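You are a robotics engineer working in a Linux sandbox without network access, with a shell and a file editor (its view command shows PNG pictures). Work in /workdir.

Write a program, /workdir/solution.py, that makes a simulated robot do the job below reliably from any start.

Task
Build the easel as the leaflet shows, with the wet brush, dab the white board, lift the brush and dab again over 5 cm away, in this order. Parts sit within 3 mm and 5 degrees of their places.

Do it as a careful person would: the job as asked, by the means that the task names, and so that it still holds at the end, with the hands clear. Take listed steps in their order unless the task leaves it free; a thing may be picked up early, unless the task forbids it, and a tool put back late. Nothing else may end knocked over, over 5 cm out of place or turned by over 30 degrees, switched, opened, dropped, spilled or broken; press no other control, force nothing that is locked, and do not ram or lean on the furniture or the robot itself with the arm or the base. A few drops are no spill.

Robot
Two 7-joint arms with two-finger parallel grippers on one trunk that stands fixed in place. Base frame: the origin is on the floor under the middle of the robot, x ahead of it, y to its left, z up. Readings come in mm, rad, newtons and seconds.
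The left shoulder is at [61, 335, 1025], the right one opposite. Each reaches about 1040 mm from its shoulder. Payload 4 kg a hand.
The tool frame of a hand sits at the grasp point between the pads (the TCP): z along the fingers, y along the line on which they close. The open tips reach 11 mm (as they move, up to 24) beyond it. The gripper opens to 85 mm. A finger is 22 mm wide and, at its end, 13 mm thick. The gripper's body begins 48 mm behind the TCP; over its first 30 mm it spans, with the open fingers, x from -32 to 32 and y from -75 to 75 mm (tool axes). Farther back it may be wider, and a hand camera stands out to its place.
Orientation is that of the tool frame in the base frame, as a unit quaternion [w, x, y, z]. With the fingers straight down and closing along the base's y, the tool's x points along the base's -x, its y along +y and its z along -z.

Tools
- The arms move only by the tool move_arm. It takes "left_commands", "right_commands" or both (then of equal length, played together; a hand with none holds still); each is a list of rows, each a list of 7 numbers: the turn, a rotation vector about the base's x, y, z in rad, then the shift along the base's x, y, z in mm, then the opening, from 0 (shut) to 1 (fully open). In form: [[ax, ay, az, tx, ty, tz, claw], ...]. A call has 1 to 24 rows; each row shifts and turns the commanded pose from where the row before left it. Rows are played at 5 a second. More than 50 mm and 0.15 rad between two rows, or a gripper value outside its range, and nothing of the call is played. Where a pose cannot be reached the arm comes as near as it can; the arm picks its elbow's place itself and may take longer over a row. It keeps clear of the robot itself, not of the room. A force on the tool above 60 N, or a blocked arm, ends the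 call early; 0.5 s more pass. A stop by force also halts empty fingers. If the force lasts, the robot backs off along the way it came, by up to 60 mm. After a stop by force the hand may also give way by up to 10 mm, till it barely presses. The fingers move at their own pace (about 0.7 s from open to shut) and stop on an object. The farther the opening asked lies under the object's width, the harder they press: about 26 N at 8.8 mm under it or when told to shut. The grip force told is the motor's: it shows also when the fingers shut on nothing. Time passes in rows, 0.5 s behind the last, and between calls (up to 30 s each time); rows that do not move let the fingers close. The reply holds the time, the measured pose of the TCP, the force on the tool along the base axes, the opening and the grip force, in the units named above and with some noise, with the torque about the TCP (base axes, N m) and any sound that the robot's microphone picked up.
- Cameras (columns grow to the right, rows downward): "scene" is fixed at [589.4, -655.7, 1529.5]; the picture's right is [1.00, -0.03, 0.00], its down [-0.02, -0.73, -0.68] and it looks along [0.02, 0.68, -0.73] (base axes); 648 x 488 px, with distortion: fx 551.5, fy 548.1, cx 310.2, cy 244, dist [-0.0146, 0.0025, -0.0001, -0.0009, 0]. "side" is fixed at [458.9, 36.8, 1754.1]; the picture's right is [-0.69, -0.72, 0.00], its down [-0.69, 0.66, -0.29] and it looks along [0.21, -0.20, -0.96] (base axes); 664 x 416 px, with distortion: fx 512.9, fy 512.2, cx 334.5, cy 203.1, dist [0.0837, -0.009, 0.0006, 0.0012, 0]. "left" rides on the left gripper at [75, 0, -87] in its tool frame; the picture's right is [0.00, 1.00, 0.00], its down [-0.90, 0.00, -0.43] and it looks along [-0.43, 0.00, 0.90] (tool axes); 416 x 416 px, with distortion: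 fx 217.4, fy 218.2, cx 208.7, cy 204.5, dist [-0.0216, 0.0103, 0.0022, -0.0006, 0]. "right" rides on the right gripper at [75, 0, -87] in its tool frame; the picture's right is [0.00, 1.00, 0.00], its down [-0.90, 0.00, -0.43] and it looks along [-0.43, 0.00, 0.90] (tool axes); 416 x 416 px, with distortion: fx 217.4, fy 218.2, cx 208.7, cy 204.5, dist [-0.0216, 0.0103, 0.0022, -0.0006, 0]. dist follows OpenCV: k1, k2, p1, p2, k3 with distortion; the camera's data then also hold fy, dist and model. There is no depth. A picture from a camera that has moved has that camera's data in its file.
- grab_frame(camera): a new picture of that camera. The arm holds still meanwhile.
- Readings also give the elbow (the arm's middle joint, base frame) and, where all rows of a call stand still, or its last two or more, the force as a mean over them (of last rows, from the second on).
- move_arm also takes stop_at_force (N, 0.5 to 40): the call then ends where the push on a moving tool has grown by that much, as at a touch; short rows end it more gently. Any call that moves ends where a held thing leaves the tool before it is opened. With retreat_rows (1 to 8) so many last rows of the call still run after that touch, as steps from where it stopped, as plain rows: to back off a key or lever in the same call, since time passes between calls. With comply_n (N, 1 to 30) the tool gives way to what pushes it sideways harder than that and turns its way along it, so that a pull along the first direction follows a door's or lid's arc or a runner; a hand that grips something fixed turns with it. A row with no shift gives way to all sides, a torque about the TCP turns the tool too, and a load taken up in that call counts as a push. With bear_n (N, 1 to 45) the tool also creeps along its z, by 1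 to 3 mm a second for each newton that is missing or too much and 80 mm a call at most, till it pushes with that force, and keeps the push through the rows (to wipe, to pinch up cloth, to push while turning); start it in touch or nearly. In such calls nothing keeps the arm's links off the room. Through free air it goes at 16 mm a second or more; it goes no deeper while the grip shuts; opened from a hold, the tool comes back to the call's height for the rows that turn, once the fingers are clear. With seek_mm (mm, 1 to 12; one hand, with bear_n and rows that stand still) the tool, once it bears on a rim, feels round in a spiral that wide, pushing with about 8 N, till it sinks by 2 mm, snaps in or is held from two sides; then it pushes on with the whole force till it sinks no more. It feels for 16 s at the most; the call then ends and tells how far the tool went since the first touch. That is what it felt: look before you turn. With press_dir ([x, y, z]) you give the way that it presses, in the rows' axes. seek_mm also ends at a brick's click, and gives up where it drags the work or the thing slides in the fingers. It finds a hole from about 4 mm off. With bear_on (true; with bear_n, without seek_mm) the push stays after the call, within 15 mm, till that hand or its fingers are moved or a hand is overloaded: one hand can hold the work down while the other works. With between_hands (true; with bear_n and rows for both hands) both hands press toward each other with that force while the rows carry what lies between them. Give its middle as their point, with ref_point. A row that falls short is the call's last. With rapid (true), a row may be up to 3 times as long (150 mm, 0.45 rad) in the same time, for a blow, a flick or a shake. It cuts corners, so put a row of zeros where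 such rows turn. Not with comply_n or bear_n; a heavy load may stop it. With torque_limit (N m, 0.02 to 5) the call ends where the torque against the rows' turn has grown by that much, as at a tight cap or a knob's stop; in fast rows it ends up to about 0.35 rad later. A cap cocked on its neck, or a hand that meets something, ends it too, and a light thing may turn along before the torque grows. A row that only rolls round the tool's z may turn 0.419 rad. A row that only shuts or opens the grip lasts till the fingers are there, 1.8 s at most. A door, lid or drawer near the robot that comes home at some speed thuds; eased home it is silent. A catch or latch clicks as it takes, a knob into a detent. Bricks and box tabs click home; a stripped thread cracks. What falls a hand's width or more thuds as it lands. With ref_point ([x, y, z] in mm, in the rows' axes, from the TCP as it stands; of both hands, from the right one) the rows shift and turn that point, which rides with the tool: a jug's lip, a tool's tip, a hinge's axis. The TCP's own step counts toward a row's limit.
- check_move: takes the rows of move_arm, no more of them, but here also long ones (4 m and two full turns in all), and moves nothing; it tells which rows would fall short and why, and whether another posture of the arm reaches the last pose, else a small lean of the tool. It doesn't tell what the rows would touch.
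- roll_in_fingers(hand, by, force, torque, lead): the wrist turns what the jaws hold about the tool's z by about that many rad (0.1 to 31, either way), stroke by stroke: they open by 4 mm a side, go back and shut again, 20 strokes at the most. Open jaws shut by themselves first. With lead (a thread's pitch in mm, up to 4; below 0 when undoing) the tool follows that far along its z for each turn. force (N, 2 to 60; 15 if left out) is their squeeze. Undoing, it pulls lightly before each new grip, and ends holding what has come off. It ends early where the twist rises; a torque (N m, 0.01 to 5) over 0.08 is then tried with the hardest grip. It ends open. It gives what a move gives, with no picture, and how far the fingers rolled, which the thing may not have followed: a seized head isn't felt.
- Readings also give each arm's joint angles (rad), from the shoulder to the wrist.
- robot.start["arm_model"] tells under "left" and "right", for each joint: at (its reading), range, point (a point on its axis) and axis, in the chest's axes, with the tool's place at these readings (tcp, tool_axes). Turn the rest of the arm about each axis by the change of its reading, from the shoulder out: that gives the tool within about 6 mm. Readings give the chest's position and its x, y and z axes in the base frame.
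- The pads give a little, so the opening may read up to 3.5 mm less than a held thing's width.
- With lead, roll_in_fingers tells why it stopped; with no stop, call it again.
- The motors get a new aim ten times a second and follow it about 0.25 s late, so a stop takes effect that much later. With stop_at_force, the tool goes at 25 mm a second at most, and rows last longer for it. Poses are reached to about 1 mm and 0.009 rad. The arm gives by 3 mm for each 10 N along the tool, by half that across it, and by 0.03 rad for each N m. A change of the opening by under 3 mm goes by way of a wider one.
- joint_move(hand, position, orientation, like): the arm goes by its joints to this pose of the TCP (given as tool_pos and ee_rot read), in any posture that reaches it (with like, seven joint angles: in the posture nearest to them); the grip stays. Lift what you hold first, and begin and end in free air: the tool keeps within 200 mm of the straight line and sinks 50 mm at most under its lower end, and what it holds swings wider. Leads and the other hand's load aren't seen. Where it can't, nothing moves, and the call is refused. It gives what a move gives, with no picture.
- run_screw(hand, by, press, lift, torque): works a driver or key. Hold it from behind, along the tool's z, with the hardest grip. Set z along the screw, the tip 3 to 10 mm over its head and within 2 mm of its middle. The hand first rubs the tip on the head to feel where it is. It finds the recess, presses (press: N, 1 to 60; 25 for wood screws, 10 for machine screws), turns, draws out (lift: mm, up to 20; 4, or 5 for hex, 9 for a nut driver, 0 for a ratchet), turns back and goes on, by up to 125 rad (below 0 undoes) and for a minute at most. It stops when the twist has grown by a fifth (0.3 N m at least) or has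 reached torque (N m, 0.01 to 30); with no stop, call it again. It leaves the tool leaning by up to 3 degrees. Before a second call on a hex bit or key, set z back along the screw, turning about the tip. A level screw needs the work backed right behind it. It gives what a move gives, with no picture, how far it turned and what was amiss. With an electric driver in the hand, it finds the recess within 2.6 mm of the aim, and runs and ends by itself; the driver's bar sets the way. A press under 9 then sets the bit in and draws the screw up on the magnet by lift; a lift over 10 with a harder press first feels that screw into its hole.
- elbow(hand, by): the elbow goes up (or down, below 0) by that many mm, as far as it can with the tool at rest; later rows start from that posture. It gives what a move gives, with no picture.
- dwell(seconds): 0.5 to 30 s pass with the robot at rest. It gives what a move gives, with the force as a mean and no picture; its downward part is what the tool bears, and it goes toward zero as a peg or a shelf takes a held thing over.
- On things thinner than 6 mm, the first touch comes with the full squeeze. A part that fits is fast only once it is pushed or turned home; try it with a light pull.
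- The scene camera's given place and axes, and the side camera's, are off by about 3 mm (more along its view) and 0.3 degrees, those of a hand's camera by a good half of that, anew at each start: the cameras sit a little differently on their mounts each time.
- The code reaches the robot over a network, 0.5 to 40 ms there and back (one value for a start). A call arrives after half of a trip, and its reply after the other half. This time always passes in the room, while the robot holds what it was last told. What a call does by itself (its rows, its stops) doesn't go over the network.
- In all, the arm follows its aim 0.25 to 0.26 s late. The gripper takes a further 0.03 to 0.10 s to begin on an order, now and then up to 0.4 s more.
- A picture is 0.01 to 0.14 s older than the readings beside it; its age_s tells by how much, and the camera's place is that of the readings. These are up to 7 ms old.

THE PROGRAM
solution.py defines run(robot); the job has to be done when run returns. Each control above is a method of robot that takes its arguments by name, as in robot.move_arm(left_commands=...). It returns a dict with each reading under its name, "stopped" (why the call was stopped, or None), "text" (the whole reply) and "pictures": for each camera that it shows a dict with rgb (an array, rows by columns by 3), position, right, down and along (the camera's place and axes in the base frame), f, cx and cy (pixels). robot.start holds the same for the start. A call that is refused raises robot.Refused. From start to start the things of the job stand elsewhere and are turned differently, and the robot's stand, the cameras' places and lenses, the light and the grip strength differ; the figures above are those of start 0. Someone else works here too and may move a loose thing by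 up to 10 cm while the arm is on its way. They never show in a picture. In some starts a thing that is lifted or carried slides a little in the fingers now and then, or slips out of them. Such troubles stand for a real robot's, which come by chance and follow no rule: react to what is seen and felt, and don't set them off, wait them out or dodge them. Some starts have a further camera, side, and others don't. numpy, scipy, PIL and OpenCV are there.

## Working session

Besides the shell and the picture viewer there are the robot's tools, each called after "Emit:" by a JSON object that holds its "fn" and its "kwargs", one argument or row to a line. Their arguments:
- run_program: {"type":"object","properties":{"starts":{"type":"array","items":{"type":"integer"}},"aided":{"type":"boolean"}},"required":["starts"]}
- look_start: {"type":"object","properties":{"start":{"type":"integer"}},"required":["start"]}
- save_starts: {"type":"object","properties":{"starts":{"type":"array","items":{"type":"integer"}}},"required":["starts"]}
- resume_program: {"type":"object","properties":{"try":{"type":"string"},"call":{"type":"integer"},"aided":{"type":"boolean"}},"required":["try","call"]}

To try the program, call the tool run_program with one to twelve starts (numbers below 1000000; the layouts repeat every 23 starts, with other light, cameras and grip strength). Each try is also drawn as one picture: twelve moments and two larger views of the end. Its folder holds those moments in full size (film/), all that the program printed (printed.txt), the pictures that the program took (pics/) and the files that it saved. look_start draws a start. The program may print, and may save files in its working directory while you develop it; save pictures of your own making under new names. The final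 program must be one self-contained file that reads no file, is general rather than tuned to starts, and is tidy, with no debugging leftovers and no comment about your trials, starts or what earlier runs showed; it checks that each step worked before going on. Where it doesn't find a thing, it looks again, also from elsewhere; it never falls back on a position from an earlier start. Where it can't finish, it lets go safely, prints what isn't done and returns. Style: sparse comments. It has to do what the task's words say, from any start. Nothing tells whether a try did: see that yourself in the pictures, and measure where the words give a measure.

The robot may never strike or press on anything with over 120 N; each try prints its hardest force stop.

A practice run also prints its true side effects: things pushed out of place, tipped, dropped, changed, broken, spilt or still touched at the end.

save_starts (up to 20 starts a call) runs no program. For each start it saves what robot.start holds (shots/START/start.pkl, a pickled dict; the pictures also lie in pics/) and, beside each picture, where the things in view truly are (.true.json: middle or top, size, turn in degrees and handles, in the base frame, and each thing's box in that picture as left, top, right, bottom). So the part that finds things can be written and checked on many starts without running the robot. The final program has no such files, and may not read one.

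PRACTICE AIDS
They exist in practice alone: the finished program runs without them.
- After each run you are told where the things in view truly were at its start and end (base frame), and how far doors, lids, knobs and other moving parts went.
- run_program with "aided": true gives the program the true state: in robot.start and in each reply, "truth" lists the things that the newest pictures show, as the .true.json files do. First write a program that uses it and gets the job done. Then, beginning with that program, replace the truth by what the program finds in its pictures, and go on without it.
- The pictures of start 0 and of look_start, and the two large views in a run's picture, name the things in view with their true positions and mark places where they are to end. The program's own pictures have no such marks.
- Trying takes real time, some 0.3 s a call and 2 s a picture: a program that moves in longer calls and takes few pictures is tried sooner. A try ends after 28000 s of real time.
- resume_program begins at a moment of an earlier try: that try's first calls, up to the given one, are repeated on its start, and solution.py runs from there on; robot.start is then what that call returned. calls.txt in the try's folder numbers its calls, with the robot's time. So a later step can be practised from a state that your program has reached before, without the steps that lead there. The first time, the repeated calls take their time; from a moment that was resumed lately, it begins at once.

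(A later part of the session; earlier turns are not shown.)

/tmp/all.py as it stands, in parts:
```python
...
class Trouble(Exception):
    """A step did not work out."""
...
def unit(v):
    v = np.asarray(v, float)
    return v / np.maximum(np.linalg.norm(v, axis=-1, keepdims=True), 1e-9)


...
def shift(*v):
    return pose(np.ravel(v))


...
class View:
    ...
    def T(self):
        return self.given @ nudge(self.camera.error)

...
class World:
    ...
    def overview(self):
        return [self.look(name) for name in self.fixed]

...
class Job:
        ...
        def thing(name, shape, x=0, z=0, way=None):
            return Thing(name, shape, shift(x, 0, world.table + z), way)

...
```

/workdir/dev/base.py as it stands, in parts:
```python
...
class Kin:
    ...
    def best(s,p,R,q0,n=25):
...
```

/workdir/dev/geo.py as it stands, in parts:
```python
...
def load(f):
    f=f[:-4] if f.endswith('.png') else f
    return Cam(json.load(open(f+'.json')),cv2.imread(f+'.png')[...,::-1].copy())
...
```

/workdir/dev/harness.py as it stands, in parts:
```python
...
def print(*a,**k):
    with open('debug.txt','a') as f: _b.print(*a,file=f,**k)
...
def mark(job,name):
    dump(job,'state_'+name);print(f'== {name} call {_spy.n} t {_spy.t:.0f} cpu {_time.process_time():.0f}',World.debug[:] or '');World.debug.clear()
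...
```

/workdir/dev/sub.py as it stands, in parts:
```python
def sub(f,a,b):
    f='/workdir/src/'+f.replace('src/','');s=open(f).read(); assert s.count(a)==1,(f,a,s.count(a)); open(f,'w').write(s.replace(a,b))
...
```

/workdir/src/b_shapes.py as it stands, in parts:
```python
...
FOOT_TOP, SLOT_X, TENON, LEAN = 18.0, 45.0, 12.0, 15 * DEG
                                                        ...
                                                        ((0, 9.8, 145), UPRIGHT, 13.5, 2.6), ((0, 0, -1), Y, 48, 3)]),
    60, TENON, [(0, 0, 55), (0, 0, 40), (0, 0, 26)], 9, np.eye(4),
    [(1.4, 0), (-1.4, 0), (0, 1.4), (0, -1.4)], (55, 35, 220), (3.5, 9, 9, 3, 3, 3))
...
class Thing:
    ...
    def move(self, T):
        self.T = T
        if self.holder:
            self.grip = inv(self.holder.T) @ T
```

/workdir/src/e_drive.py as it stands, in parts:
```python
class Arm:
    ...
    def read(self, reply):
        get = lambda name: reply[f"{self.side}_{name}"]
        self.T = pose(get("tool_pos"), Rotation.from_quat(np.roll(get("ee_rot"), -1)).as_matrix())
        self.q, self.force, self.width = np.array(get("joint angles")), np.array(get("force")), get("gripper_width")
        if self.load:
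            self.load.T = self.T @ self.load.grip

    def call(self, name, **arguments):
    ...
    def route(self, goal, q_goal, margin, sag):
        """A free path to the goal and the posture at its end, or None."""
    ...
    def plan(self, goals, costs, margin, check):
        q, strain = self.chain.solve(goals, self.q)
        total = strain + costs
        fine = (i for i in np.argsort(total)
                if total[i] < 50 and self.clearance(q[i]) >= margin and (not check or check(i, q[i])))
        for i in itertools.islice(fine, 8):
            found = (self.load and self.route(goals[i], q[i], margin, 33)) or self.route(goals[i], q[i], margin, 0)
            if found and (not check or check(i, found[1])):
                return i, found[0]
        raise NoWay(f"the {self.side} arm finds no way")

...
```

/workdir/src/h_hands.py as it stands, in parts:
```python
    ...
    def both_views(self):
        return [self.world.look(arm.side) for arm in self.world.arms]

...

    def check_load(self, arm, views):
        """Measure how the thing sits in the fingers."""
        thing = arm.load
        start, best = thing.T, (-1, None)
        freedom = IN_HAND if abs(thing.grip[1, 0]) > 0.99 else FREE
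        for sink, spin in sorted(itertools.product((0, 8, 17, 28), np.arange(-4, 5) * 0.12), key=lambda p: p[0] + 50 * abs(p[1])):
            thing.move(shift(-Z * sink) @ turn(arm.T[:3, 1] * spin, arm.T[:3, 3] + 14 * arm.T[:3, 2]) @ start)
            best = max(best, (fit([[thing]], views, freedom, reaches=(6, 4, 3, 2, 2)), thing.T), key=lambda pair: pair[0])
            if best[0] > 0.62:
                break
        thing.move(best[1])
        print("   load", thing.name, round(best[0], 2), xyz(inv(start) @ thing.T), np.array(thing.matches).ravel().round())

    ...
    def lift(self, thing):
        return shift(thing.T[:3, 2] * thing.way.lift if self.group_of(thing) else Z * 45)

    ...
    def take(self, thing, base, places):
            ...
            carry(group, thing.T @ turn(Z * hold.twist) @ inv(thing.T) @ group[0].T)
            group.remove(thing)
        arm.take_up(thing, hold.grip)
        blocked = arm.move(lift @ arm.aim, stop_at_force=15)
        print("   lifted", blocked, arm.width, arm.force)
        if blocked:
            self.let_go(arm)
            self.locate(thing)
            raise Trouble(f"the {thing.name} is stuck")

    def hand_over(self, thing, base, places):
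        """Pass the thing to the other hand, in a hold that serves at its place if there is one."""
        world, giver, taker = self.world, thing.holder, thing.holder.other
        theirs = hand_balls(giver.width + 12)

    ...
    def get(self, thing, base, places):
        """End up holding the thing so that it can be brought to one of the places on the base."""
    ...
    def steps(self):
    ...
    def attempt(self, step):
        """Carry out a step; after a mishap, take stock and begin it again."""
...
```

```bash
cd /workdir; cat dev/sub.py; cat > /tmp/e.py <<'EOF'
exec(open('/workdir/dev/sub.py').read())
sub('b_shapes.py','60, TENON, [(0, 0, 55), (0, 0, 40), (0, 0, 26)], 9','85, TENON, [(0, 0, 64), (0, 0, 45), (0, 0, 26)], 9')
sub('e_drive.py','self.route(goals[i], q[i], margin, 33))','self.route(goals[i], q[i], margin, 45))')
sub('h_hands.py','''    def check_load(self, arm, views):
        """Measure how the thing sits in the fingers."""''','''    def check_load(self, arm, views, enough=0.0):
        """Measure how the thing sits in the fingers; a match that is not good enough is ignored."""''')
sub('h_hands.py','(0, 8, 17, 28), np.arange','(0, 8, 17, 28, 40, 52), np.arange')
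sub('h_hands.py','''        thing.move(best[1])
        print("   load"''','''        thing.move(best[1] if best[0] > enough else start)
        print("   load"''')
sub('h_hands.py','''            raise Trouble(f"the {thing.name} is stuck")
''','''            raise Trouble(f"the {thing.name} is stuck")
        height = thing.T[2, 3]
        self.check_load(arm, self.both_views() + self.world.overview(), 0.5)
        if height - thing.T[2, 3] > 8:
            arm.move(shift(unit(lift[:3, 3]) * (height - thing.T[2, 3])) @ arm.aim, stop_at_force=15)
''')
EOF
python /tmp/e.py
cat > dev/drop.py <<'EOF'
NAMES='survey foot c0 c1 bar board d0 d1 back check'.split()
_play=Arm.play
_arm={}
def _dropping(s,path,settle=1,**o):
    if s.load is not None and s.load is _arm.get('thing') and len(path)>3 and not o:
        k=int(len(path)*_arm['f']);_arm.clear()
        rows=s.rows(list(path[:k+1])+[path[min(k,len(path)-1)]]*(9 if k>=len(path) else 7))
        for r in rows[-7:-5]: r[6]=0.25
        print('INJECT',s.load.name,k,len(path))
        while len(rows)>24: s.call('move_arm',**{s.side+'_commands':rows[:12]});rows=rows[12:]
        s.call('move_arm',**{s.side+'_commands':rows})
    return _play(s,path,settle,**o)
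Arm.play=_dropping
def go(job):
    rnd=np.random.default_rng(int(abs(job.left.T[0,3])*10)+SEED)
    name,f=CASES[rnd.integers(len(CASES))];f=rnd.uniform(*f);_b.print('case',name,round(f,2))
    for n,(_,step) in zip(NAMES,job.steps()):
        if n==name: _arm.update(f=f,thing=dict(c0=job.cheeks[0],c1=job.cheeks[1],bar=job.bar,board=job.board,d0=job.brush,back=job.brush)[n])
        job.attempt(step);mark(job,n)
        if n==name and SHORT: break
EOF
cat > dev/d1.py <<'EOF'
SEED=0;SHORT=True
CASES=[('c0',(.2,.7)),('c0',(1,1)),('c1',(.2,.7)),('c1',(1,1))]
EOF
dev/mk.sh "dev/drop.py dev/d1.py"; cat /tmp/plan.txt
```

```text
def sub(f,a,b):
    f='/workdir/src/'+f.replace('src/','');s=open(f).read(); assert s.count(a)==1,(f,a,s.count(a)); open(f,'w').write(s.replace(a,b))
def between(f,a,b,new):
    f='/workdir/src/'+f;s=open(f).read();i=s.index(a);j=s.index(b,i) if b else len(s);open(f,'w').write(s[:i]+new+s[j:])
0 foot:7s/0 l c0:4s/48 l c1:4s/42 l bar:13s/40 r board:23s/48 d0:4s/41 d1:0s/20 r back:2s/39 check:2s/0 119 1134
1 foot:9s/0 l c0:80s/57 l c1:4s/40 l bar:6s/48 r board:12s/49 d0:8s/49 d1:0s/20 r back:2s/51 check:2s/0 118 1078
2 foot:12s/0 l c0:53s/53 l c1:7s/42 l bar:14s/50 r board:29s/48 d0:8s/48 d1:0s/20 r back:4s/49 check:2s/0 125 1227
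3 foot:12s/0 l c0:35s/57 l c1:7s/40 l bar:6s/49 r board:17s/49 d0:5s/56 d1:1s/20 r back:5s/50 check:3s/0 116 1054
4 foot:13s/0 l c0:17s/53 l c1:4s/42 l bar:5s/49 r board:14s/48 d0:7s/46 d1:1s/20 r back:4s/47 check:3s/0 118 1096
5 foot:16s/0 l c0:18s/50 l c1:8s/40 l bar:13s/47 r board:32s/49 d0:18s/55 d1:1s/20 r back:8s/55 check:5s/0 119 1155
6 foot:8s/0 l c0:13s/51 l c1:6s/40 l bar:18s/47 l board:40s/50 d0:9s/47 d1:2s/20 r back:11s/48 check:9s/0 114 981
7 foot:25s/0 l c0:7s/48 l c1:19s/50 l bar:29s/42 r board:78s/51 d0:18s/49 d1:1s/20 r back:11s/46 check:4s/0 117 1134
8 foot:16s/0 l c0:64s/53 l c1:13s/42 l bar:65s/74 r board:41s/50 d0:7s/49 d1:0s/20 r back:4s/48 check:20s/0 124 1202
9 foot:17s/0 l c0:15s/55 l c1:5s/40 l bar:6s/50 r board:21s/48 d0:6s/42 d1:0s/20 r back:2s/38 check:2s/0 138 1381
  here 24 (room 24 ball 28/147 tool [  0.  67. -64.] near cheek [-38.  54. 151.]) [ 0.68  1.16  1.16  1.05  2.13 -1.45 -2.61] 
  goal 17 (room 17 ball 98/147 tool [-45.   2.   9.] near cheek [ -0.  38. 150.]) [0.5  0.87 0.   0.96 0.02 1.26 1.24] strain 0.3 check True
  ways [65, 18] -12/-12 F F F F F F F F F 
10 foot:16s/0 l c0:12s/56 l c1:3s/41 l FAIL the left arm finds no way install>seat2>seat>bring>travel>plan 91 856
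11 foot:11s/0 l c0:17s/54 l c1:7s/40 l bar:8s/48 r board:17s/49 d0:8s/38 d1:0s/20 r back:2s/37 check:1s/0 116 1052
12 foot:14s/0 l c0:5s/50 l c1:6s/41 l bar:5s/45 l board:9s/49 d0:6s/42 d1:0s/20 r back:2s/44 check:1s/0 135 1358
13 foot:7s/0 l c0:83s/54 l c1:12s/42 l bar:10s/53 l board:8s/50 d0:4s/44 d1:0s/20 r back:2s/47 check:2s/0 123 1093
14 foot:39s/0 l c0:57s/59 l c1:5s/40 l bar:7s/53 r board:21s/45 d0:8s/39 d1:1s/22 r back:5s/43 check:3s/0 129 1303
15 foot:39s/0 l c0:10s/47 l c1:7s/41 l bar:17s/47 r board:39s/51 d0:10s/48 d1:0s/20 r back:2s/46 check:2s/0 160 1672
16 foot:5s/0 l c0:21s/56 l c1:15s/43 l bar:7s/49 l board:22s/47 d0:12s/45 d1:0s/20 r back:20s/49 check:3s/0 117 1032
17 foot:41s/0 l c0:20s/53 l c1:7s/45 l bar:131s/85 l board:26s/52 d0:22s/54 d1:1s/20 r back:7s/46 check:27s/0 125 1161
  here 33 (room 33 ball 92/147 tool [-62.  -0.  39.] near parts tray [ 42. -62.  54.]) [ 0.9   1.05  1.15  1.4   2.18 -1.3  -2.56] 
  goal 17 (room 17 ball 131/147 tool [51.  3.  9.] near cheek [  6.  38. 150.]) [ 0.6   0.92 -0.    0.86  0.03  1.32  0.98] strain 0.3 check True
  ways [84, 13] -12/-12 F F F F F F F F F 
18 foot:44s/0 l c0:32s/57 l c1:20s/40 l FAIL the left arm finds no way install>seat2>seat>bring>travel>plan 70 725
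19 foot:12s/0 l c0:26s/56 l c1:8s/44 l bar:7s/47 r board:14s/48 d0:6s/37 d1:0s/20 r back:3s/39 check:4s/0 115 1100
20 foot:13s/0 l c0:24s/59 l c1:4s/40 l bar:7s/53 r board:10s/49 d0:5s/45 d1:0s/20 r back:5s/49 check:1s/0 142 1354
21 foot:6s/0 l c0:10s/58 l c1:13s/46 l bar:9s/46 l board:19s/49 d0:9s/47 d1:0s/20 r back:3s/48 check:2s/0 114 1085
22 foot:8s/0 l c0:38s/59 l c1:11s/40 l bar:13s/45 r board:20s/51 d0:9s/53 d1:0s/20 r back:4s/45 check:2s/0 120 1092
```

```bash
cd /workdir; cat dev/plan.py dev/fake.py dev/plan1.py; python - <<'EOF'
import pickle
s=pickle.load(open('/workdir/shots/0/start.pkl','rb'));print(s['arm_model']['left']['range'])
EOF
```

```text
exec(open('/workdir/dev/fake.py').read());quiet(())
for s in map(int,sys.argv[1:]):
    job=fake_job(s);w=job.world;t0=time.time();out=[];h=[0,t0]
    def after(n):
        out.append(f'{n}:{time.time()-h[1]:.0f}s/{w.robot.held-h[0]}');h[:]=w.robot.held,time.time()
    seat=job.seat
    def seat2(t,g): out.append(t.holder.side[0]);return seat(t,g)
    job.seat=seat2
    try:
        for a in w.arms: job.park(a)
        whole(job,after)
    except Trouble as e: out.append(f'FAIL {e} '+'>'.join(f.name for f in traceback.extract_tb(e.__traceback__)[2:]));why(e)
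    print(s,*out,w.robot.n,w.robot.rows,flush=True)
# kinematic stand-in for the robot: planning checks without pictures
exec(open('/workdir/dev/off.py').read())
import geo,traceback
class Fake:
    Refused=ValueError
    def __init__(s,start):
        s.start=start;s.n=0;s.rows=0;s.held=0;s.thick=0
        s.ch={k:Chain(start,k) for k in('left','right')};s.q={k:np.array(start[k+'_joint angles']) for k in s.ch};s.w={k:85. for k in s.ch}
    def reply(s):
        s.n+=1;r={'stopped':None}
        for k,c in s.ch.items():
            T=c.forward(s.q[k])[0];r.update({k+'_tool_pos':T[:3,3],k+'_ee_rot':np.roll(Rotation.from_matrix(T[:3,:3]).as_quat(),1),k+'_joint angles':s.q[k],k+'_force':np.zeros(3),k+'_gripper_width':s.w[k]})
        return r
    def move_arm(s,ref_point=None,**k):
        ref=None if ref_point is None else s.ch['right'].forward(s.q['right'])[0][:3,3]+ref_point
        for a,c in s.ch.items():
            T=c.forward(s.q[a])[0];p=ref
            for row in k.get(a+'_commands',[]):
                row=np.array(row);s.rows+=1;s.held+=row[6]==0 and not k.get('between_hands') and s.thick>0
                assert np.linalg.norm(row[:3])<=.15 and np.linalg.norm(row[3:6])<=50 and 0<=row[6]<=1,row
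                T=shift(row[3:6])@turn(row[:3],T[:3,3] if p is None else p)@T
                if p is not None: p=p+row[3:6]
                for _ in range(4): s.q[a]=c.step(s.q[a],T)[0]
                s.w[a]=max(row[6]*85,s.thick)
        return s.reply()
    def dwell(s,**k): return s.reply()
    def elbow(s,hand,by):
        c=s.ch[hand];T=c.forward(s.q[hand])[0];qq=c.solve([T])[0][0];q=s.q[hand]
        for _ in range(30): q=c.step(q,T,.2*(qq-q))[0]
        for _ in range(3): q=c.step(q,T)[0]
        s.q[hand]=q;return s.reply()
def fake_job(s):
    st=pickle.load(open(f'/workdir/shots/{s}/start.pkl','rb'));rb=Fake(st);job=Job(rb);w=job.world;G,T=layout(s)
    for a,b in zip(sum(job.groups,[]),sum(G,[])): a.T=b.T
    w.things=sum(job.groups,[])
    cells=w.cells();H=np.zeros(w.size[:2])
    vs=[View(st['pictures'][c],w.cameras[c],w) for c in w.fixed];w.align(vs);w.map_clutter(vs)
    far=cells[:,:,0,0]>900;H[far]=w.heights[far]
    for n,L in T.items():
        if n in('easel foot','easel cheek','cross bar','white board','wet brush','brush rest','easel parts holder','white board holder','leaflet'): continue
        for t in L:
            l=apply(inv(P(t,0)),cells[:,:,0]);m=(np.abs(l[...,0])<t['size'][0]/2+6)&(np.abs(l[...,1])<t['size'][1]/2+6);H[m]=np.maximum(H[m],t['foot_top_z'][1]-740+8)
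    w.heights=H;w.room=distance_transform_edt(cells[...,2]-w.table>H[...,None])*CELL-CELL/2
    w.look=lambda n:None
    for n in('stayed','glance','sits_well','check_load','settle_in_slot','still_there'): setattr(job,n,lambda *a,**k:True)
    job.paint_mark=lambda v,a:np.array([0,a,0]);job.draw_bar_in=lambda *a:None
    shut=job.shut_on
    def shut2(arm,thing,hold):
        rb.thick=hold.span;return shut(arm,thing,hold)
    job.shut_on=shut2;job.misplacement=lambda *a:np.zeros(6)
    return job
_fit=fit
def fit(groups,views,*a,**k):
    return _fit(groups,views,*a,**k) if views and views[0] is not None else 1.0
_print=print
def quiet(keep=('hold',)):
    globals()['print']=lambda *a,**k:_print(*a,**k) if not(isinstance(a[0],str) and a[0].startswith('   ')) or any(x in a[0] for x in keep) else None
def whole(job,after=lambda n:None):
    for n,(_,f) in list(zip('survey foot c0 c1 bar board d0 d1 back check'.split(),job.steps()))[1:]:
        f();after(n)
def culprit(a,q):
    c,r=a.balls(q);w=a.world;d=w.clearance(c)-r;k=d.argmin()
    who=min(w.things,key=lambda t:1e9 if t.holder else t.shape.clearance(apply(inv(t.T),c[k])))
    return f'{a.clearance(q):.0f} (room {d[k]:.0f} ball {k}/{len(d)} tool {apply(inv(a.chain.forward(q)[0]),c[k]).round()} near {who.name} {apply(inv(who.T),c[k]).round()})'
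def why(e):
    tb=e.__traceback__;fr=None
    while tb:
        if tb.tb_frame.f_code.co_name=='plan': fr=tb.tb_frame
        tb=tb.tb_next
    if not fr: return
    L=fr.f_locals;a=L['self'];i=np.argmin(L['total']);q=L['q'][i];goal=L['goals'][i]
    _print('  here',culprit(a,a.q),a.q,'\n  goal',culprit(a,q),q,'strain',L['total'][i].round(1),'check',L['check'] and L['check'](i,q))
    if not np.isfinite(L['total'][i]): return
    free=a.free_test(q,L['margin'],0)
    _print('  ways',[len(a.ways_out(T,qq,free)[0]) for T,qq in((a.T,a.q),(goal,q))],end=' ')
    for p in itertools.islice(a.routes(goal,q,free),10):
        Q=a.chain.follow(a.q,p);_print('F' if Q is None else f'{a.clearance(Q).min():.0f}/{a.clearance(np.linspace(np.vstack([a.q,Q[:-1]]),Q,5)).min():.0f}',end=' ')
    _print()
exec(open('/workdir/dev/fake.py').read());quiet(('hold','hand over'))
s=int(sys.argv[1]);job=fake_job(s);w=job.world
_plan=Arm.plan
def plan(a,goals,*x,**k):
    t0=time.time()
    try: i,p=_plan(a,goals,*x,**k)
    except NoWay as e: _print('  noway',a.side,a.load and a.load.name,round(time.time()-t0));why(e) if a.load else 0;raise
    if a.load: _print('  carry',a.load.name,a.side,i,len(p),round(time.time()-t0),'\n',np.array([apply(T@a.load.grip,a.load.shape.centre) for T in p])[::max(1,len(p)//14)].round().astype(int).T) if len(p)>int(sys.argv[2]) else 0
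    return i,p
Arm.plan=plan
for a in w.arms: job.park(a)
whole(job,lambda n:_print(n,xyz(job.foot.T) if n=='foot' else ''))
[[-3.05433, 3.05433], [-2.19911, 2.19911], [-3.05433, 3.05433], [0.03491, 2.53073], [-3.05433, 3.05433], [-2.04204, 2.04204], [-3.05433, 3.05433]]
```

Emit:
{"fn": "run_program", "kwargs": {
  "starts": [0,1,4,6,16,19],
  "aided": true
}}

```text
start 0: the program ran to its end; ended at 463 s after 166 calls; force stops 0; side effects: none; picture: runs/036_start0/film.png
truly, at the start (base frame, mm): easel foot middle [686.0, -40.0, 752.0], turned -175.0 degrees; easel cheek middle [698.0, 171.0, 827.0], turned -60.0 degrees; easel cheek middle [719.0, 134.0, 827.0], turned -60.0 degrees; cross bar middle [739.0, 97.0, 764.0], turned 30.0 degrees; white board middle [841.0, -190.0, 848.0], turned -93.0 degrees; wet brush middle [548.0, -233.0, 768.0], turned -71.0 degrees; brush rest middle [548.0, -233.0, 755.0], turned -71.0 degrees; easel parts holder middle [718.0, 134.0, 749.0], turned -60.0 degrees; mini canvas middle [600.0, 385.0, 748.0], turned -85.0 degrees
truly, at the end (base frame, mm): easel foot middle [592.0, -15.0, 752.0], turned -95.0 degrees; easel cheek middle [698.0, 171.0, 827.0], turned -60.0 degrees; easel cheek middle [683.0, -60.0, 754.0], turned 175.0 degrees; cross bar middle [739.0, 97.0, 764.0], turned 30.0 degrees; white board middle [841.0, -190.0, 848.0], turned -93.0 degrees; wet brush middle [548.0, -233.0, 768.0], turned -71.0 degrees; grey joint bracket middle [575.0, -535.0, 756.0], turned -90.0 degrees; grey joint bracket middle [575.0, -450.0, 756.0], turned -90.0 degrees; mini canvas middle [600.0, 385.0, 748.0], turned -85.0 degrees; arm turntable middle [590.0, -645.0, 753.0], turned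 -90.0 degrees; blue servo middle [685.0, -465.0, 760.0], turned -90.0 degrees; blue servo middle [685.0, -555.0, 760.0], turned -90.0 degrees; blue servo middle [705.0, -645.0, 760.0], turned -90.0 degrees; brush rest middle [548.0, -233.0, 755.0], turned -71.0 degrees; paint set middle [710.0, 375.0, 749.0], turned -94.0 degrees; long link middle [794.0, -465.0, 790.0], turned -90.0 degrees
case c0 0.37
FAIL NoWay('the cheek is out of reach') attempt>install>get>take>reach_for

start 1: the program ran to its end; ended at 234 s after 118 calls; force stops 0; side effects: none; picture: runs/036_start1/film.png
truly, at the start (base frame, mm): easel foot middle [656.0, 67.0, 752.0], turned -176.0 degrees; easel cheek middle [603.0, 329.0, 827.0], turned -75.0 degrees; easel cheek middle [613.0, 288.0, 827.0], turned -75.0 degrees; cross bar middle [623.0, 247.0, 764.0], turned 15.0 degrees; white board middle [839.0, -41.0, 848.0], turned -95.0 degrees; wet brush middle [577.0, -167.0, 768.0], turned -106.0 degrees; brush rest middle [577.0, -167.0, 755.0], turned -106.0 degrees; easel parts holder middle [612.0, 288.0, 749.0], turned -75.0 degrees; mixing slab middle [695.0, -145.0, 746.0], turned -90.0 degrees
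truly, at the end (base frame, mm): easel foot middle [619.0, 74.0, 752.0], turned -107.0 degrees; easel cheek middle [603.0, 329.0, 827.0], turned -75.0 degrees; easel cheek middle [607.0, 31.0, 828.0], turned -106.0 degrees; cross bar middle [623.0, 247.0, 764.0], turned 15.0 degrees; white board middle [839.0, -41.0, 848.0], turned -95.0 degrees; wet brush middle [577.0, -167.0, 768.0], turned -106.0 degrees; brush rest middle [577.0, -167.0, 755.0], turned -106.0 degrees; mixing slab middle [695.0, -145.0, 746.0], turned -90.0 degrees; grey joint bracket middle [575.0, -350.0, 756.0], turned -90.0 degrees; easel parts holder middle [612.0, 288.0, 749.0], turned -75.0 degrees; white board holder middle [839.0, -41.0, 765.0], turned -95.0 degrees; blue servo middle [685.0, -365.0, 760.0], turned -90.0 degrees; grey joint bracket middle [575.0, -435.0, 756.0], turned -90.0 degrees; long link middle [794.0, -365.0, 790.0], turned -90.0 degrees; blue servo middle [685.0, -455.0, 760.0], turned -90.0 degrees; long link middle [836.0, -365.0, 790.0], turned -90.0 degrees
case c0 0.51

start 4: the program ran to its end; ended at 466 s after 158 calls; force stops 0; side effects: none; picture: runs/036_start4/film.png
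truly, at the start (base frame, mm): easel foot middle [631.0, 27.0, 752.0], turned -159.0 degrees; easel cheek middle [707.0, 268.0, 827.0], turned -90.0 degrees; easel cheek middle [707.0, 226.0, 827.0], turned -90.0 degrees; cross bar middle [706.0, 184.0, 764.0], turned 0.0 degrees; white board middle [843.0, -146.0, 848.0], turned -98.0 degrees; wet brush middle [557.0, -222.0, 768.0], turned -110.0 degrees; brush rest middle [557.0, -222.0, 755.0], turned -110.0 degrees; mixing slab middle [695.0, -195.0, 746.0], turned -90.0 degrees
truly, at the end (base frame, mm): easel foot middle [601.0, 37.0, 752.0], turned -100.0 degrees; easel cheek middle [707.0, 273.0, 827.0], turned -90.0 degrees; easel cheek middle [804.0, 107.0, 784.0], turned -98.0 degrees; cross bar middle [706.0, 184.0, 764.0], turned 0.0 degrees; white board middle [843.0, -146.0, 848.0], turned -98.0 degrees; wet brush middle [557.0, -222.0, 768.0], turned -110.0 degrees; grey joint bracket middle [575.0, -485.0, 756.0], turned -90.0 degrees; grey joint bracket middle [575.0, -400.0, 756.0], turned -90.0 degrees; arm turntable middle [590.0, -595.0, 753.0], turned -90.0 degrees; blue servo middle [685.0, -505.0, 760.0], turned -90.0 degrees; blue servo middle [685.0, -415.0, 760.0], turned -90.0 degrees; blue servo middle [705.0, -595.0, 760.0], turned -90.0 degrees; brush rest middle [557.0, -222.0, 755.0], turned -110.0 degrees; short link middle [794.0, -480.0, 781.0], turned -90.0 degrees; long link middle [794.0, -415.0, 790.0], turned -90.0 degrees
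case c0 0.38
FAIL NoWay('the cheek is out of reach') attempt>install>get>take>reach_for

start 6: the program ran to its end; ended at 494 s after 187 calls; force stops 0; side effects: none; picture: runs/036_start6/film.png
truly, at the start (base frame, mm): easel foot middle [697.0, -3.0, 752.0], turned -90.0 degrees; easel cheek middle [717.0, 247.0, 827.0], turned -93.0 degrees; easel cheek middle [714.0, 205.0, 827.0], turned -93.0 degrees; cross bar middle [711.0, 163.0, 764.0], turned -3.0 degrees; white board middle [800.0, -193.0, 848.0], turned -85.0 degrees; wet brush middle [555.0, -226.0, 768.0], turned -115.0 degrees; brush rest middle [555.0, -226.0, 755.0], turned -115.0 degrees; mixing slab middle [695.0, -195.0, 746.0], turned -90.0 degrees; grey joint bracket middle [575.0, -400.0, 756.0], turned -90.0 degrees
truly, at the end (base frame, mm): easel foot middle [600.0, 28.0, 752.0], turned -99.0 degrees; easel cheek middle [782.0, 45.0, 784.0], turned -101.0 degrees; easel cheek middle [594.0, -17.0, 828.0], turned -99.0 degrees; cross bar middle [711.0, 163.0, 764.0], turned -3.0 degrees; white board middle [800.0, -193.0, 848.0], turned -85.0 degrees; wet brush middle [555.0, -226.0, 768.0], turned -115.0 degrees; grey joint bracket middle [575.0, -485.0, 756.0], turned -90.0 degrees; grey joint bracket middle [575.0, -400.0, 756.0], turned -90.0 degrees; mini canvas middle [600.0, 435.0, 748.0], turned -85.0 degrees; arm turntable middle [590.0, -595.0, 753.0], turned -90.0 degrees; blue servo middle [685.0, -505.0, 760.0], turned -90.0 degrees; blue servo middle [685.0, -415.0, 760.0], turned -90.0 degrees; blue servo middle [705.0, -595.0, 760.0], turned -90.0 degrees; paint set middle [710.0, 425.0, 749.0], turned -94.0 degrees; brush rest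 middle [555.0, -226.0, 755.0], turned -115.0 degrees; short link middle [794.0, -480.0, 781.0], turned -90.0 degrees
case c1 1.0
FAIL NoWay('the cheek is out of reach') attempt>install>get>take>reach_for

start 16: the program ran to its end; ended at 511 s after 226 calls; force stops 0; side effects: none; picture: runs/036_start16/film.png
truly, at the start (base frame, mm): easel foot middle [641.0, 61.0, 752.0], turned -105.0 degrees; easel cheek middle [655.0, 303.0, 827.0], turned -87.0 degrees; easel cheek middle [657.0, 261.0, 827.0], turned -87.0 degrees; cross bar middle [658.0, 219.0, 764.0], turned 3.0 degrees; white board middle [831.0, -15.0, 848.0], turned -56.0 degrees; wet brush middle [604.0, -136.0, 768.0], turned -100.0 degrees; brush rest middle [604.0, -136.0, 755.0], turned -100.0 degrees; easel parts holder middle [656.0, 261.0, 749.0], turned -87.0 degrees; grey joint bracket middle [625.0, -350.0, 756.0], turned -90.0 degrees; mini canvas middle [650.0, 485.0, 748.0], turned -85.0 degrees; mixing slab middle [745.0, -145.0, 746.0], turned -90.0 degrees
truly, at the end (base frame, mm): easel foot middle [622.0, 62.0, 752.0], turned -96.0 degrees; easel cheek middle [628.0, 107.0, 828.0], turned -96.0 degrees; easel cheek middle [619.0, 17.0, 828.0], turned -96.0 degrees; cross bar middle [657.0, 220.0, 764.0], turned 3.0 degrees; white board middle [831.0, -15.0, 848.0], turned -56.0 degrees; wet brush middle [604.0, -136.0, 768.0], turned -100.0 degrees; easel parts holder middle [656.0, 262.0, 749.0], turned -87.0 degrees; mini canvas middle [650.0, 485.0, 748.0], turned -85.0 degrees; brush rest middle [604.0, -136.0, 755.0], turned -100.0 degrees; paint set middle [760.0, 475.0, 749.0], turned -94.0 degrees; white board holder middle [831.0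, -15.0, 765.0], turned -56.0 degrees; mixing slab middle [745.0, -145.0, 746.0], turned -90.0 degrees
case c1 0.25

start 19: the program ran to its end; ended at 620 s after 273 calls; force stops 0; side effects: none; picture: runs/036_start19/film.png
truly, at the start (base frame, mm): easel foot middle [695.0, 70.0, 752.0], turned 159.0 degrees; easel cheek middle [585.0, 319.0, 827.0], turned -65.0 degrees; easel cheek middle [603.0, 281.0, 827.0], turned -65.0 degrees; cross bar middle [620.0, 242.0, 764.0], turned 25.0 degrees; white board middle [844.0, -113.0, 848.0], turned -100.0 degrees; wet brush middle [542.0, -117.0, 768.0], turned -81.0 degrees; easel parts holder middle [602.0, 280.0, 749.0], turned -65.0 degrees; brush rest middle [542.0, -117.0, 755.0], turned -81.0 degrees; grey joint bracket middle [575.0, -300.0, 756.0], turned -90.0 degrees; mini canvas middle [600.0, 535.0, 748.0], turned -85.0 degrees; grey joint bracket middle [575.0, -385.0, 756.0], turned -90.0 degrees; mixing slab middle [695.0, -95.0, 746.0], turned -90.0 degrees; blue servo middle [685.0, -315.0, 760.0], turned -90.0 degrees; paint set middle [710.0, 525.0, 749.0], turned -94.0 degrees
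truly, at the end (base frame, mm): easel foot middle [624.0, 69.0, 752.0], turned -101.0 degrees; easel cheek middle [633.0, 113.0, 828.0], turned -101.0 degrees; easel cheek middle [616.0, 24.0, 828.0], turned -101.0 degrees; cross bar middle [621.0, 240.0, 764.0], turned 25.0 degrees; white board middle [844.0, -113.0, 848.0], turned -100.0 degrees; wet brush middle [542.0, -117.0, 768.0], turned -81.0 degrees; easel parts holder middle [603.0, 278.0, 749.0], turned -65.0 degrees; brush rest middle [542.0, -117.0, 755.0], turned -81.0 degrees; mixing slab middle [695.0, -95.0, 746.0], turned -90.0 degrees; mini canvas middle [600.0, 535.0, 748.0], turned -85.0 degrees; paint set middle [710.0, 525.0, 749.0], turned -94.0 degrees; leaflet middle [951.0, 311.0, 873.0], turned -86.0 degrees; white board holder middle [844.0, -113.0, 765.0], turned -100.0 degrees
case c1 0.43
```

```bash
cd /workdir; for s in 0 1 4 6 16 19; do echo "#### $s"; sed -n '/== foot/,$p' runs/036_start$s/debug.txt | grep -v "^  File\|^    [a-z~^]\|^   *[~^]\|^$\|Traceback\|During\|<run_path\|slot \|stayed" | cut -c1-150 | awk '/try/{n++; if(n>3) next} !/try/{n=0} {print}' | head -42; done
```

```text
#### 0
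== foot call 80 t 179 cpu 39 [np.float64(1.0), np.float64(0.94), np.float64(0.97), np.float64(0.94), np.float64(0.99), np.float64(0.95), np.float64(0.
   there cheek 0.91 [174. 191.]
   hold cheek left 8 0.5 0.0 5 [ 1.3   1.23  1.31  1.55 -0.74  0.61 -0.66]
   there cheek 1.0 [213. 213.]
   approach None [-0.95 -1.51  0.28 -0.37 -0.07 -0.27] [-0.2 -0.4  0.5]
   width 4.8 [ 1.  -0.1  1.6]
   lifted None 4.8 [-0.1 -0.2 -0.3]
   load cheek 0.8 [ 0.26 -2.12  1.13  0.12 -0.25  0.16] [ 35.  52.  51.  65. 123. 144.   1.   2.]
INJECT cheek 4 11
Setback: the cheek slipped out of the fingers.
   locate cheek [659.78  60.5  799.28]
     try 0.06 [  69. 1178.] [720.18 134.23 824.55] [ 0.51 -0.86  0.05] [-0.02  0.05  1.  ]
     try 0.1 [ 82. 784.] [657.96  60.7  802.14] [ 0.29 -0.96  0.04] [0.09 0.07 0.99]
     try 0.95 [1198. 1267.] [683.55 -59.44 753.91] [-0.25  0.03 -0.97] [-0.08 -1.   -0.01]
   there cheek 0.92 [204. 221.]
Setback: the cheek is out of reach.
   there cheek 0.91 [201. 221.]
Setback: the cheek is out of reach.
   there cheek 0.9 [198. 221.]
Setback: the cheek is out of reach.
   there cheek 0.93 [205. 221.]
Setback: the cheek is out of reach.
== end call 166 t 463 cpu 218 [np.float64(0.99), np.float64(0.94), np.float64(0.96), np.float64(0.94), np.float64(0.99), np.float64(0.89), np.float64(
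#### 1
== foot call 79 t 171 cpu 41 [np.float64(1.0), np.float64(0.88), np.float64(0.9), np.float64(0.95), np.float64(1.0), np.float64(0.88), np.float64(0.9)
   there cheek 0.71 [114. 160.]
   hold cheek left 4 0.7 0.0 5 [ 0.73  0.52  0.57  2.19 -0.64 -0.08  0.1 ]
   there cheek 0.98 [135. 138.]
   approach None [ 0.15 -0.25  0.42  0.14 -0.14  0.03] [ 0.   0.5 -0.3]
   width 5.3 [ 0.2 -0.4  0.3]
   lifted None 4.6 [ 0.7 -0.4 -0.1]
   load cheek 0.71 [ 0.17  1.82 -1.61  0.02  0.18  0.12] [ 20.  26.  49. 103. 131. 153.   0.   0.]
INJECT cheek 4 8
Setback: row 1 steps farther than a row can; nothing moved.
Refused: row 1 steps farther than a row can; nothing moved
   load cheek 0.75 [ -0.19  -3.14 -44.07  -0.01  -1.36   0.17] [ 15.  22.  77. 100.]
   load cheek 0.82 [ 0.21  1.33 -0.3  -0.02  0.78 -0.03] [ 17.  21. 127. 154.]
   above [ 0.59 -0.31 -0.14 -0.7  -0.21 16.64]
   down False [-0.22 -0.1   0.35 -0.03  0.62  0.76] [-1.8  2.4  7.5]
   load cheek 0.79 [ 0.13 -0.02 -0.29  0.02 -0.   -0.02] [15. 21. 80. 99.]
   seated [-0.11 -0.1   0.37  0.3   0.55  0.39] [-5.9  2.2 17.1]
   verify cheek 0.81 [167. 206.] [-0.02 -0.19 -0.38  0.18  0.14  0.45]
== c0 call 118 t 234 cpu 56 [np.float64(1.0), np.float64(0.88), np.float64(0.9), np.float64(0.95)]
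== end call 118 t 234 cpu 56 
#### 4
== foot call 73 t 169 cpu 40 [np.float64(0.99), np.float64(0.88), np.float64(0.87), np.float64(0.96), np.float64(1.0), np.float64(0.87), np.float64(0.
   there cheek 0.75 [145. 193.]
   hold cheek left 4 0.5 0.0 5 [ 0.47  0.61  0.31  1.92 -2.31 -0.    2.03]
   there cheek 1.0 [242. 242.]
   approach None [-0.15  0.21  0.98  0.16 -0.2  -0.13] [0.2 0.9 0.5]
   width 5.0 [ 0.3 -0.1 -0.6]
   lifted None 4.7 [ 0.1  0.5 -0.8]
   load cheek 0.71 [-0.2   0.15 -0.12 -0.02  0.26 -0.02] [ 21.  22.  51.  77.  68. 117.  51.  54.]
INJECT cheek 4 12
Setback: the cheek slipped out of the fingers.
   locate cheek [656.97 133.89 799.82]
     try 0.02 [ 18. 952.] [707.45 228.84 824.37] [-0.04 -1.    0.02] [0.02 0.02 1.  ]
     try 0.01 [   9. 1151.] [656.32 130.6  794.24] [-0.11 -0.99  0.06] [-0.1   0.07  0.99]
     try 0.79 [ 847. 1076.] [805.06 107.92 784.6 ] [-0.14 -0.99  0.  ] [ 0.99 -0.14  0.  ]
   there cheek 0.86 [133. 154.]
Setback: the cheek is out of reach.
   there cheek 0.79 [121. 152.]
Setback: the cheek is out of reach.
   there cheek 0.84 [129. 154.]
Setback: the cheek is out of reach.
   there cheek 0.87 [132. 153.]
Setback: the cheek is out of reach.
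== end call 158 t 466 cpu 215 [np.float64(1.0), np.float64(0.87), np.float64(0.87), np.float64(0.95), np.float64(1.0), np.float64(0.73), np.float64(0.
#### 6
== foot call 73 t 168 cpu 39 [np.float64(0.94), np.float64(0.84), np.float64(0.95), np.float64(0.92), np.float64(0.94), np.float64(0.83), np.float64(0
   there cheek 0.84 [167. 197.]
   hold cheek left 8 0.3 0.0 5 [-0.34  0.91 -0.95  2.03 -0.95 -0.85  1.14]
   there cheek 0.95 [137. 145.]
   approach None [-0.78 -0.56  0.35 -0.44 -0.11  0.05] [-0.6  0.7  0.1]
   width 5.0 [-0.8  0.1 -0.2]
   lifted None 4.8 [ 0.8 -0.2  0.2]
   load cheek 0.83 [-0.22  2.68 -2.07 -0.21 -0.18 -0.27] [ 85.  97.  57.  73. 121. 143.   1.   2.]
   load cheek 0.79 [ 0.   -1.8   0.8  -0.21 -0.05  0.15] [ 44.  51. 115. 151.]
   above [-0.08  0.31  0.04 -0.13  1.55 15.7 ]
   down False [ 0.31 -0.01  0.02  0.18  0.27 -0.01] [0.8 0.  4.4]
   load cheek 0.71 [ 0.01 -0.52  0.28 -0.07 -0.26  0.12] [24. 32. 65. 93.]
   seated [ 0.31  0.13 -0.05  0.76  0.17  0.22] [-3.   1.7 14.5]
   verify cheek 0.69 [161. 233.] [ 0.35  0.    0.16  0.01  0.15 -0.18]
== c0 call 105 t 214 cpu 45 [np.float64(0.94), np.float64(0.84), np.float64(0.95), np.float64(0.91)]
   there cheek 0.86 [155. 181.]
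   hold cheek left 8 0.2 0.0 5 [-0.05  0.66 -0.3   2.06 -0.53 -0.44  0.53]
   there cheek 0.95 [240. 252.]
   approach None [ 0.95 -0.47  0.33  0.08  0.2   0.07] [-0.4  0.3  0. ]
   width 4.7 [-0.6 -0.8  0.5]
   lifted None 4.7 [-0.5 -0.2 -0.2]
   load cheek 0.88 [-0.32  1.7  -1.03 -0.22 -0.47 -0.02] [ 37.  49.  94. 105. 164. 182.  10.  10.]
INJECT cheek 6 6
Setback: the cheek slipped out of the fingers.
   locate cheek [609.5  74.4 800.8]
     try 0.02 [  18. 1146.] [715.7  249.08 827.89] [-0.06 -1.   -0.04] [-0.   -0.04  1.  ]
     try 0.17 [ 61. 359.] [609.98  73.62 795.62] [-0.16 -0.99  0.03] [0.01 0.03 1.  ]
     try 0.89 [1051. 1183.] [781.99  44.45 785.44] [-0.19 -0.98  0.01] [ 0.98 -0.19  0.  ]
   there cheek 0.98 [145. 149.]
Setback: the cheek is out of reach.
   there cheek 0.94 [141. 151.]
Setback: the cheek is out of reach.
   there cheek 0.94 [141. 150.]
Setback: the cheek is out of reach.
   there cheek 0.94 [140. 148.]
Setback: the cheek is out of reach.
== end call 187 t 494 cpu 216 [np.float64(0.88), np.float64(0.82), np.float64(0.93), np.float64(0.87), np.float64(0.88), np.float64(0.67), np.float64(
#### 16
== foot call 79 t 181 cpu 39 [np.float64(0.97), np.float64(0.89), np.float64(0.89), np.float64(0.92), np.float64(0.98), np.float64(0.89), np.float64(0
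   there cheek 0.82 [160. 196.]
   hold cheek left 4 0.5 0.0 5 [-0.36  0.7  -0.84  2.08 -1.27 -0.66  1.24]
   there cheek 1.0 [242. 242.]
   approach None [-0.13  0.46  0.85 -0.26 -0.17  0.15] [-1.3 -0.1  0.5]
   width 4.8 [0.1 0.3 0.2]
   lifted None 4.7 [-0.8 -0.1  0.1]
   load cheek 0.69 [ 0.2  -0.63  0.54  0.   -0.01  0.23] [ 20.  23.  49. 102. 106. 128.   0.   0.]
   load cheek 0.76 [ 0.04  0.12  0.47 -0.    0.03 -0.11] [ 14.  15. 115. 152.]
   above [ 0.02  0.31  0.05 -0.53  0.27 17.63]
   down True [ 0.27  0.43  0.08 -0.51  0.16 12.97] [-0.4 -1.2  0.7]
   load cheek 0.77 [ 0.12 -0.19 -0.15  0.01 -0.05  0.01] [ 13.  15. 116. 152.]
   above [-0.   -0.   -0.1   1.13 -0.37 16.58]
   down False [0.25 0.08 0.04 0.84 0.19 0.72] [-1.5  1.2  5.1]
   load cheek 0.81 [-0.03  0.98 -0.14  0.01  0.29  0.03] [12. 13. 77. 98.]
   seated [0.53 0.33 0.12 0.97 0.67 0.58] [-0.4  0.4  0.7]
   verify cheek 0.76 [136. 178.] [ 0.35  0.03 -0.55  0.19  0.42  0.57]
== c0 call 116 t 234 cpu 47 [np.float64(0.98), np.float64(0.89), np.float64(0.89), np.float64(0.92)]
   there cheek 0.77 [111. 144.]
   hold cheek left 4 0.4 0.0 5 [-0.21  0.53 -0.3   2.12 -0.65 -0.18  0.61]
   there cheek 0.99 [144. 145.]
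   approach None [-0.66 -1.25  0.73  0.08 -0.09 -0.04] [0.8 0.4 0.6]
   width 4.8 [ 0.2 -1.3  0. ]
   lifted None 4.8 [0.8 0.2 0.1]
   load cheek 0.75 [ 0.18 -0.43  0.76  0.02  0.46  0.13] [ 20.  23.  77. 145. 171. 187.   0.   0.]
INJECT cheek 1 8
Setback: the cheek slipped out of the fingers.
   locate cheek [653.96 286.8  800.53]
     try 0.09 [ 79. 877.] [658.91 296.69 809.75] [ 0.12 -0.99 -0.  ] [ 0. -0.  1.]
     try 0.15 [100. 669.] [649.24 286.18 793.01] [ 0.02 -0.99  0.12] [-0.13  0.12  0.98]
     try 0.95 [1382. 1456.] [657.76 220.63 781.99] [ 0.02 -0.26 -0.97] [ 0.05 -0.96  0.26]
   there cheek 0.96 [252. 263.]
   hold cheek left 215 2.1 0.0 18 [-0.09  0.84 -0.25  1.21 -0.09  1.06  1.27]
   there cheek 0.95 [172. 180.]
   approach None [-0.43 -0.21  5.92  0.05 -0.22  0.08] [0.6 0.  0.7]
   width 19.0 [ 0.8 -0.1  1.3]
   lifted None 19.0 [-0.1 -0.4 -0.5]
   load cheek 0.93 [-0.2  -1.3   0.56  0.14 -0.58  1.26] [74. 83.  0.  0. 70. 73. 45. 48.]
   hand over 3.9841912290449177 [[  0.22   0.48   0.85 536.28]
 [ -0.6    0.75  -0.27 201.25]
 [ -0.77  -0.45   0.45 834.32]
 [  0.     0.     0.     1.  ]] [-0.34  0.72 -0.37  1.67 -0.72  0.69  0.84]
#### 19
== foot call 110 t 230 cpu 47 [np.float64(0.87), np.float64(0.75), np.float64(0.8), np.float64(0.91), np.float64(0.87), np.float64(0.74), np.float64(0
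   there cheek 0.55 [ 87. 159.]
   hold cheek left 4 0.7 0.0 5 [ 1.09  0.68  0.96  2.13 -0.67  0.12 -0.19]
   there cheek 0.93 [126. 136.]
   approach None [ 0.67 -0.1   0.22 -0.02 -0.23  0.01] [-1.1  0.2  0.4]
   width 4.7 [-0.6 -0.5  0.6]
   lifted None 4.7 [ 0.4  0.  -0.2]
   load cheek 0.68 [ 0.44 -0.73 -0.54 -0.12 -0.73  0.12] [ 22.  34.  35. 115. 142. 145.   0.   0.]
   load cheek 0.56 [-0.03  2.24 -0.01  0.02  0.71 -0.04] [  2.  25.  13. 132.]
   above [-0.24 -0.11 -0.11  1.73  1.26 16.08]
   down True [ 0.25 -0.35  0.04  1.55  0.41 12.39] [-0.9 -0.1  0.5]
   load cheek 0.57 [ 0.03 -0.17  0.11 -0.   -0.05 -0.04] [  1.  23.  12. 134.]
   above [-0.18 -0.17 -0.03  0.15  0.98 15.91]
   down False [ 0.07 -0.15 -0.03  0.05  0.96  0.17] [-2.6  1.1  6.5]
   load cheek 0.76 [-0.07  0.18 -0.59  0.04 -0.05  0.  ] [14. 14. 70. 97.]
   seated [ 0.13 -0.14  0.01  0.02  1.01 -0.39] [-1.   0.4  0.5]
   verify cheek 0.75 [136. 181.] [-0.2  -0.2  -0.21  0.17  0.4   0.16]
== c0 call 149 t 303 cpu 70 [np.float64(0.91), np.float64(0.74), np.float64(0.79), np.float64(0.91)]
   there cheek 0.59 [118. 200.]
   hold cheek left 0 0.9 0.0 5 [ 0.47  0.42  0.4   2.14  0.3   0.15 -0.9 ]
   there cheek 0.91 [ 98. 107.]
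   approach None [ 0.53  2.04 -1.62  0.16 -0.05 -0.  ] [-0.1 -0.2  0.6]
   width 5.3 [ 0.1  0.8 -0.1]
   lifted None 4.7 [ 0.5  0.3 -0.6]
   load cheek 0.43 [-0.  0. -0. -0.  0.  0.] [  0. 169.   8. 207.  43. 118.   0.   0.]
INJECT cheek 2 7
Setback: the cheek slipped out of the fingers.
   locate cheek [605.49 237.32 800.47]
     try 0.02 [  27. 1127.] [583.46 318.53 823.61] [ 0.44 -0.9  -0.03] [ 0.02 -0.02  1.  ]
     try 0.13 [101. 746.] [604.09 233.39 796.43] [ 0.23 -0.97  0.11] [-0.13  0.08  0.99]
     try 0.9 [1204. 1345.] [650.78 296.73 771.09] [-0.13  0.3   0.95] [ 0.36  0.9  -0.23]
   there cheek 0.94 [247. 262.]
   hold cheek left 218 2.1 0.0 18 [-0.11  0.78  0.14  1.43 -0.55  0.93 -0.46]
   there cheek 0.78 [140. 180.]
   approach None [-0.48 -1.17  4.11  0.01  0.14  0.16] [-0.9 -0.4  0.4]
   width 18.8 [ 0.3 -0.7  0.2]
   lifted None 18.8 [ 0.3  1.2 -0.2]
   load cheek 0.83 [ 0.54 -0.6  -0.06 -0.07 -0.87 -1.85] [ 46.  84.   0.   0. 160. 166.  75.  90.]
   hand over 4.1956084832541904 [[  -0.65   -0.59   -0.48  597.69]
 [   0.71   -0.24   -0.66 -127.14]
 [   0.27   -0.77    0.58  823.05]
 [   0.      0.      0.      1.  ]] [ 0.9   0.94  0.16  2.03  0.09 -1.15  0.97]
```

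```bash
cd /workdir; for s in 16 19; do echo "#### $s"; sed -n '/hand over/,$p' runs/036_start$s/debug.txt | grep -v "^  File\|^    [a-z~^]\|^   *[~^]\|^$\|Traceback\|During\|<run_path\|slot \|stayed\|^ \[" | cut -c1-130 | head -32; done; python - <<'EOF'
import cv2,glob,numpy as np
ims=[]
for s in (0,4,6):
    f=sorted(glob.glob(f'/workdir/runs/036_start{s}/pics/*_left.png')+glob.glob(f'/workdir/runs/036_start{s}/pics/*_right.png'))[-1]
    ims.append(cv2.imread(f))
cv2.imwrite('/tmp/a.png',np.hstack(ims))
EOF
```

```text
#### 16
   hand over 3.9841912290449177 [[  0.22   0.48   0.85 536.28]
   load cheek 0.95 [ 0.36  0.04  0.22  0.88  0.05 -0.45] [ 38.  50. 209. 210.]
   load cheek 0.9 [ 1.19 -0.16 -0.3  -0.82 -0.04 -0.4 ] [ 36.  50. 181. 189.]
   approach None [-0.11 -0.88  1.4  -0.   -0.07 -0.08] [-0.4  0.8 -0.6]
   width 4.6 [-0.4  0.9 -0.8]
   load cheek 0.41 [-0.36  1.3  -0.29 -0.07  0.2  -0.08] [  6. 120.   8.  64.]
   above [-0.21  0.19  0.02  1.6   0.46 18.7 ]
   down False [ 0.21  0.19 -0.13  0.3   0.02  0.41] [ 1.1 -0.8  5.8]
   load cheek 0.54 [-0.12  0.01 -0.9  -0.05  0.34 -0.03] [ 2. 84.  8. 53.]
   seated [ 0.54  0.16 -0.19  0.02 -0.36 -0.49] [-1.  -0.6  2.1]
   with overview 0.72
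   verify cheek 0.49 [106. 217.] [ 0.38  0.15  0.05 -0.   -0.15  0.18]
== c1 call 226 t 510 cpu 141 [np.float64(0.9), np.float64(0.68), np.float64(0.91), np.float64(0.86), np.float64(0.9), np.float64(0
== end call 226 t 510 cpu 142 
#### 19
   hand over 4.1956084832541904 [[  -0.65   -0.59   -0.48  597.69]
   load cheek 0.64 [-0.63 -1.65  1.39 -0.13 -0.31 -0.2 ] [ 53.  80. 135. 214.]
   load cheek 0.67 [ 0.34  0.17  0.04 -0.34  0.07 -0.11] [ 53.  80.  98. 146.]
   approach None [-2.15  0.47 -1.98 -0.09 -0.07 -0.07] [ 0.1  0.1 -0.7]
   width 5.0 [ 0.1 -1.1  0.5]
   load cheek 0.42 [0.14 1.2  0.33 0.08 0.44 0.18] [  6. 188.   5.  45.]
   above [-0.17  0.04  0.2   1.58 -2.93 17.65]
   down True [-0.03  0.15  0.24  0.22 -1.62 12.98] [-0.6  0.6  1.1]
   load cheek 0.42 [ 0.06 -1.08  0.04  0.06 -0.45  0.04] [  8. 189.   6.  38.]
   above [-0.09 -0.1  -0.03  0.87 -1.14 17.41]
   down False [ 0.13  0.29  0.01 -0.48 -0.52  1.25] [1.2 0.4 4.8]
   load cheek 0.63 [ 0.01 -0.33  0.4  -0.    0.   -0.09] [49. 85. 18. 21.]
   seated [ 0.14  0.15  0.11 -1.77 -0.97  1.46] [-3.2 -1.5 16. ]
   verify cheek 0.65 [144. 220.] [ 0.18  0.12 -0.11 -0.33 -0.28  0.95]
== c1 call 273 t 620 cpu 191 [np.float64(0.93), np.float64(0.71), np.float64(0.78), np.float64(0.89), np.float64(0.88), np.float64
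== end call 273 t 620 cpu 191 
```

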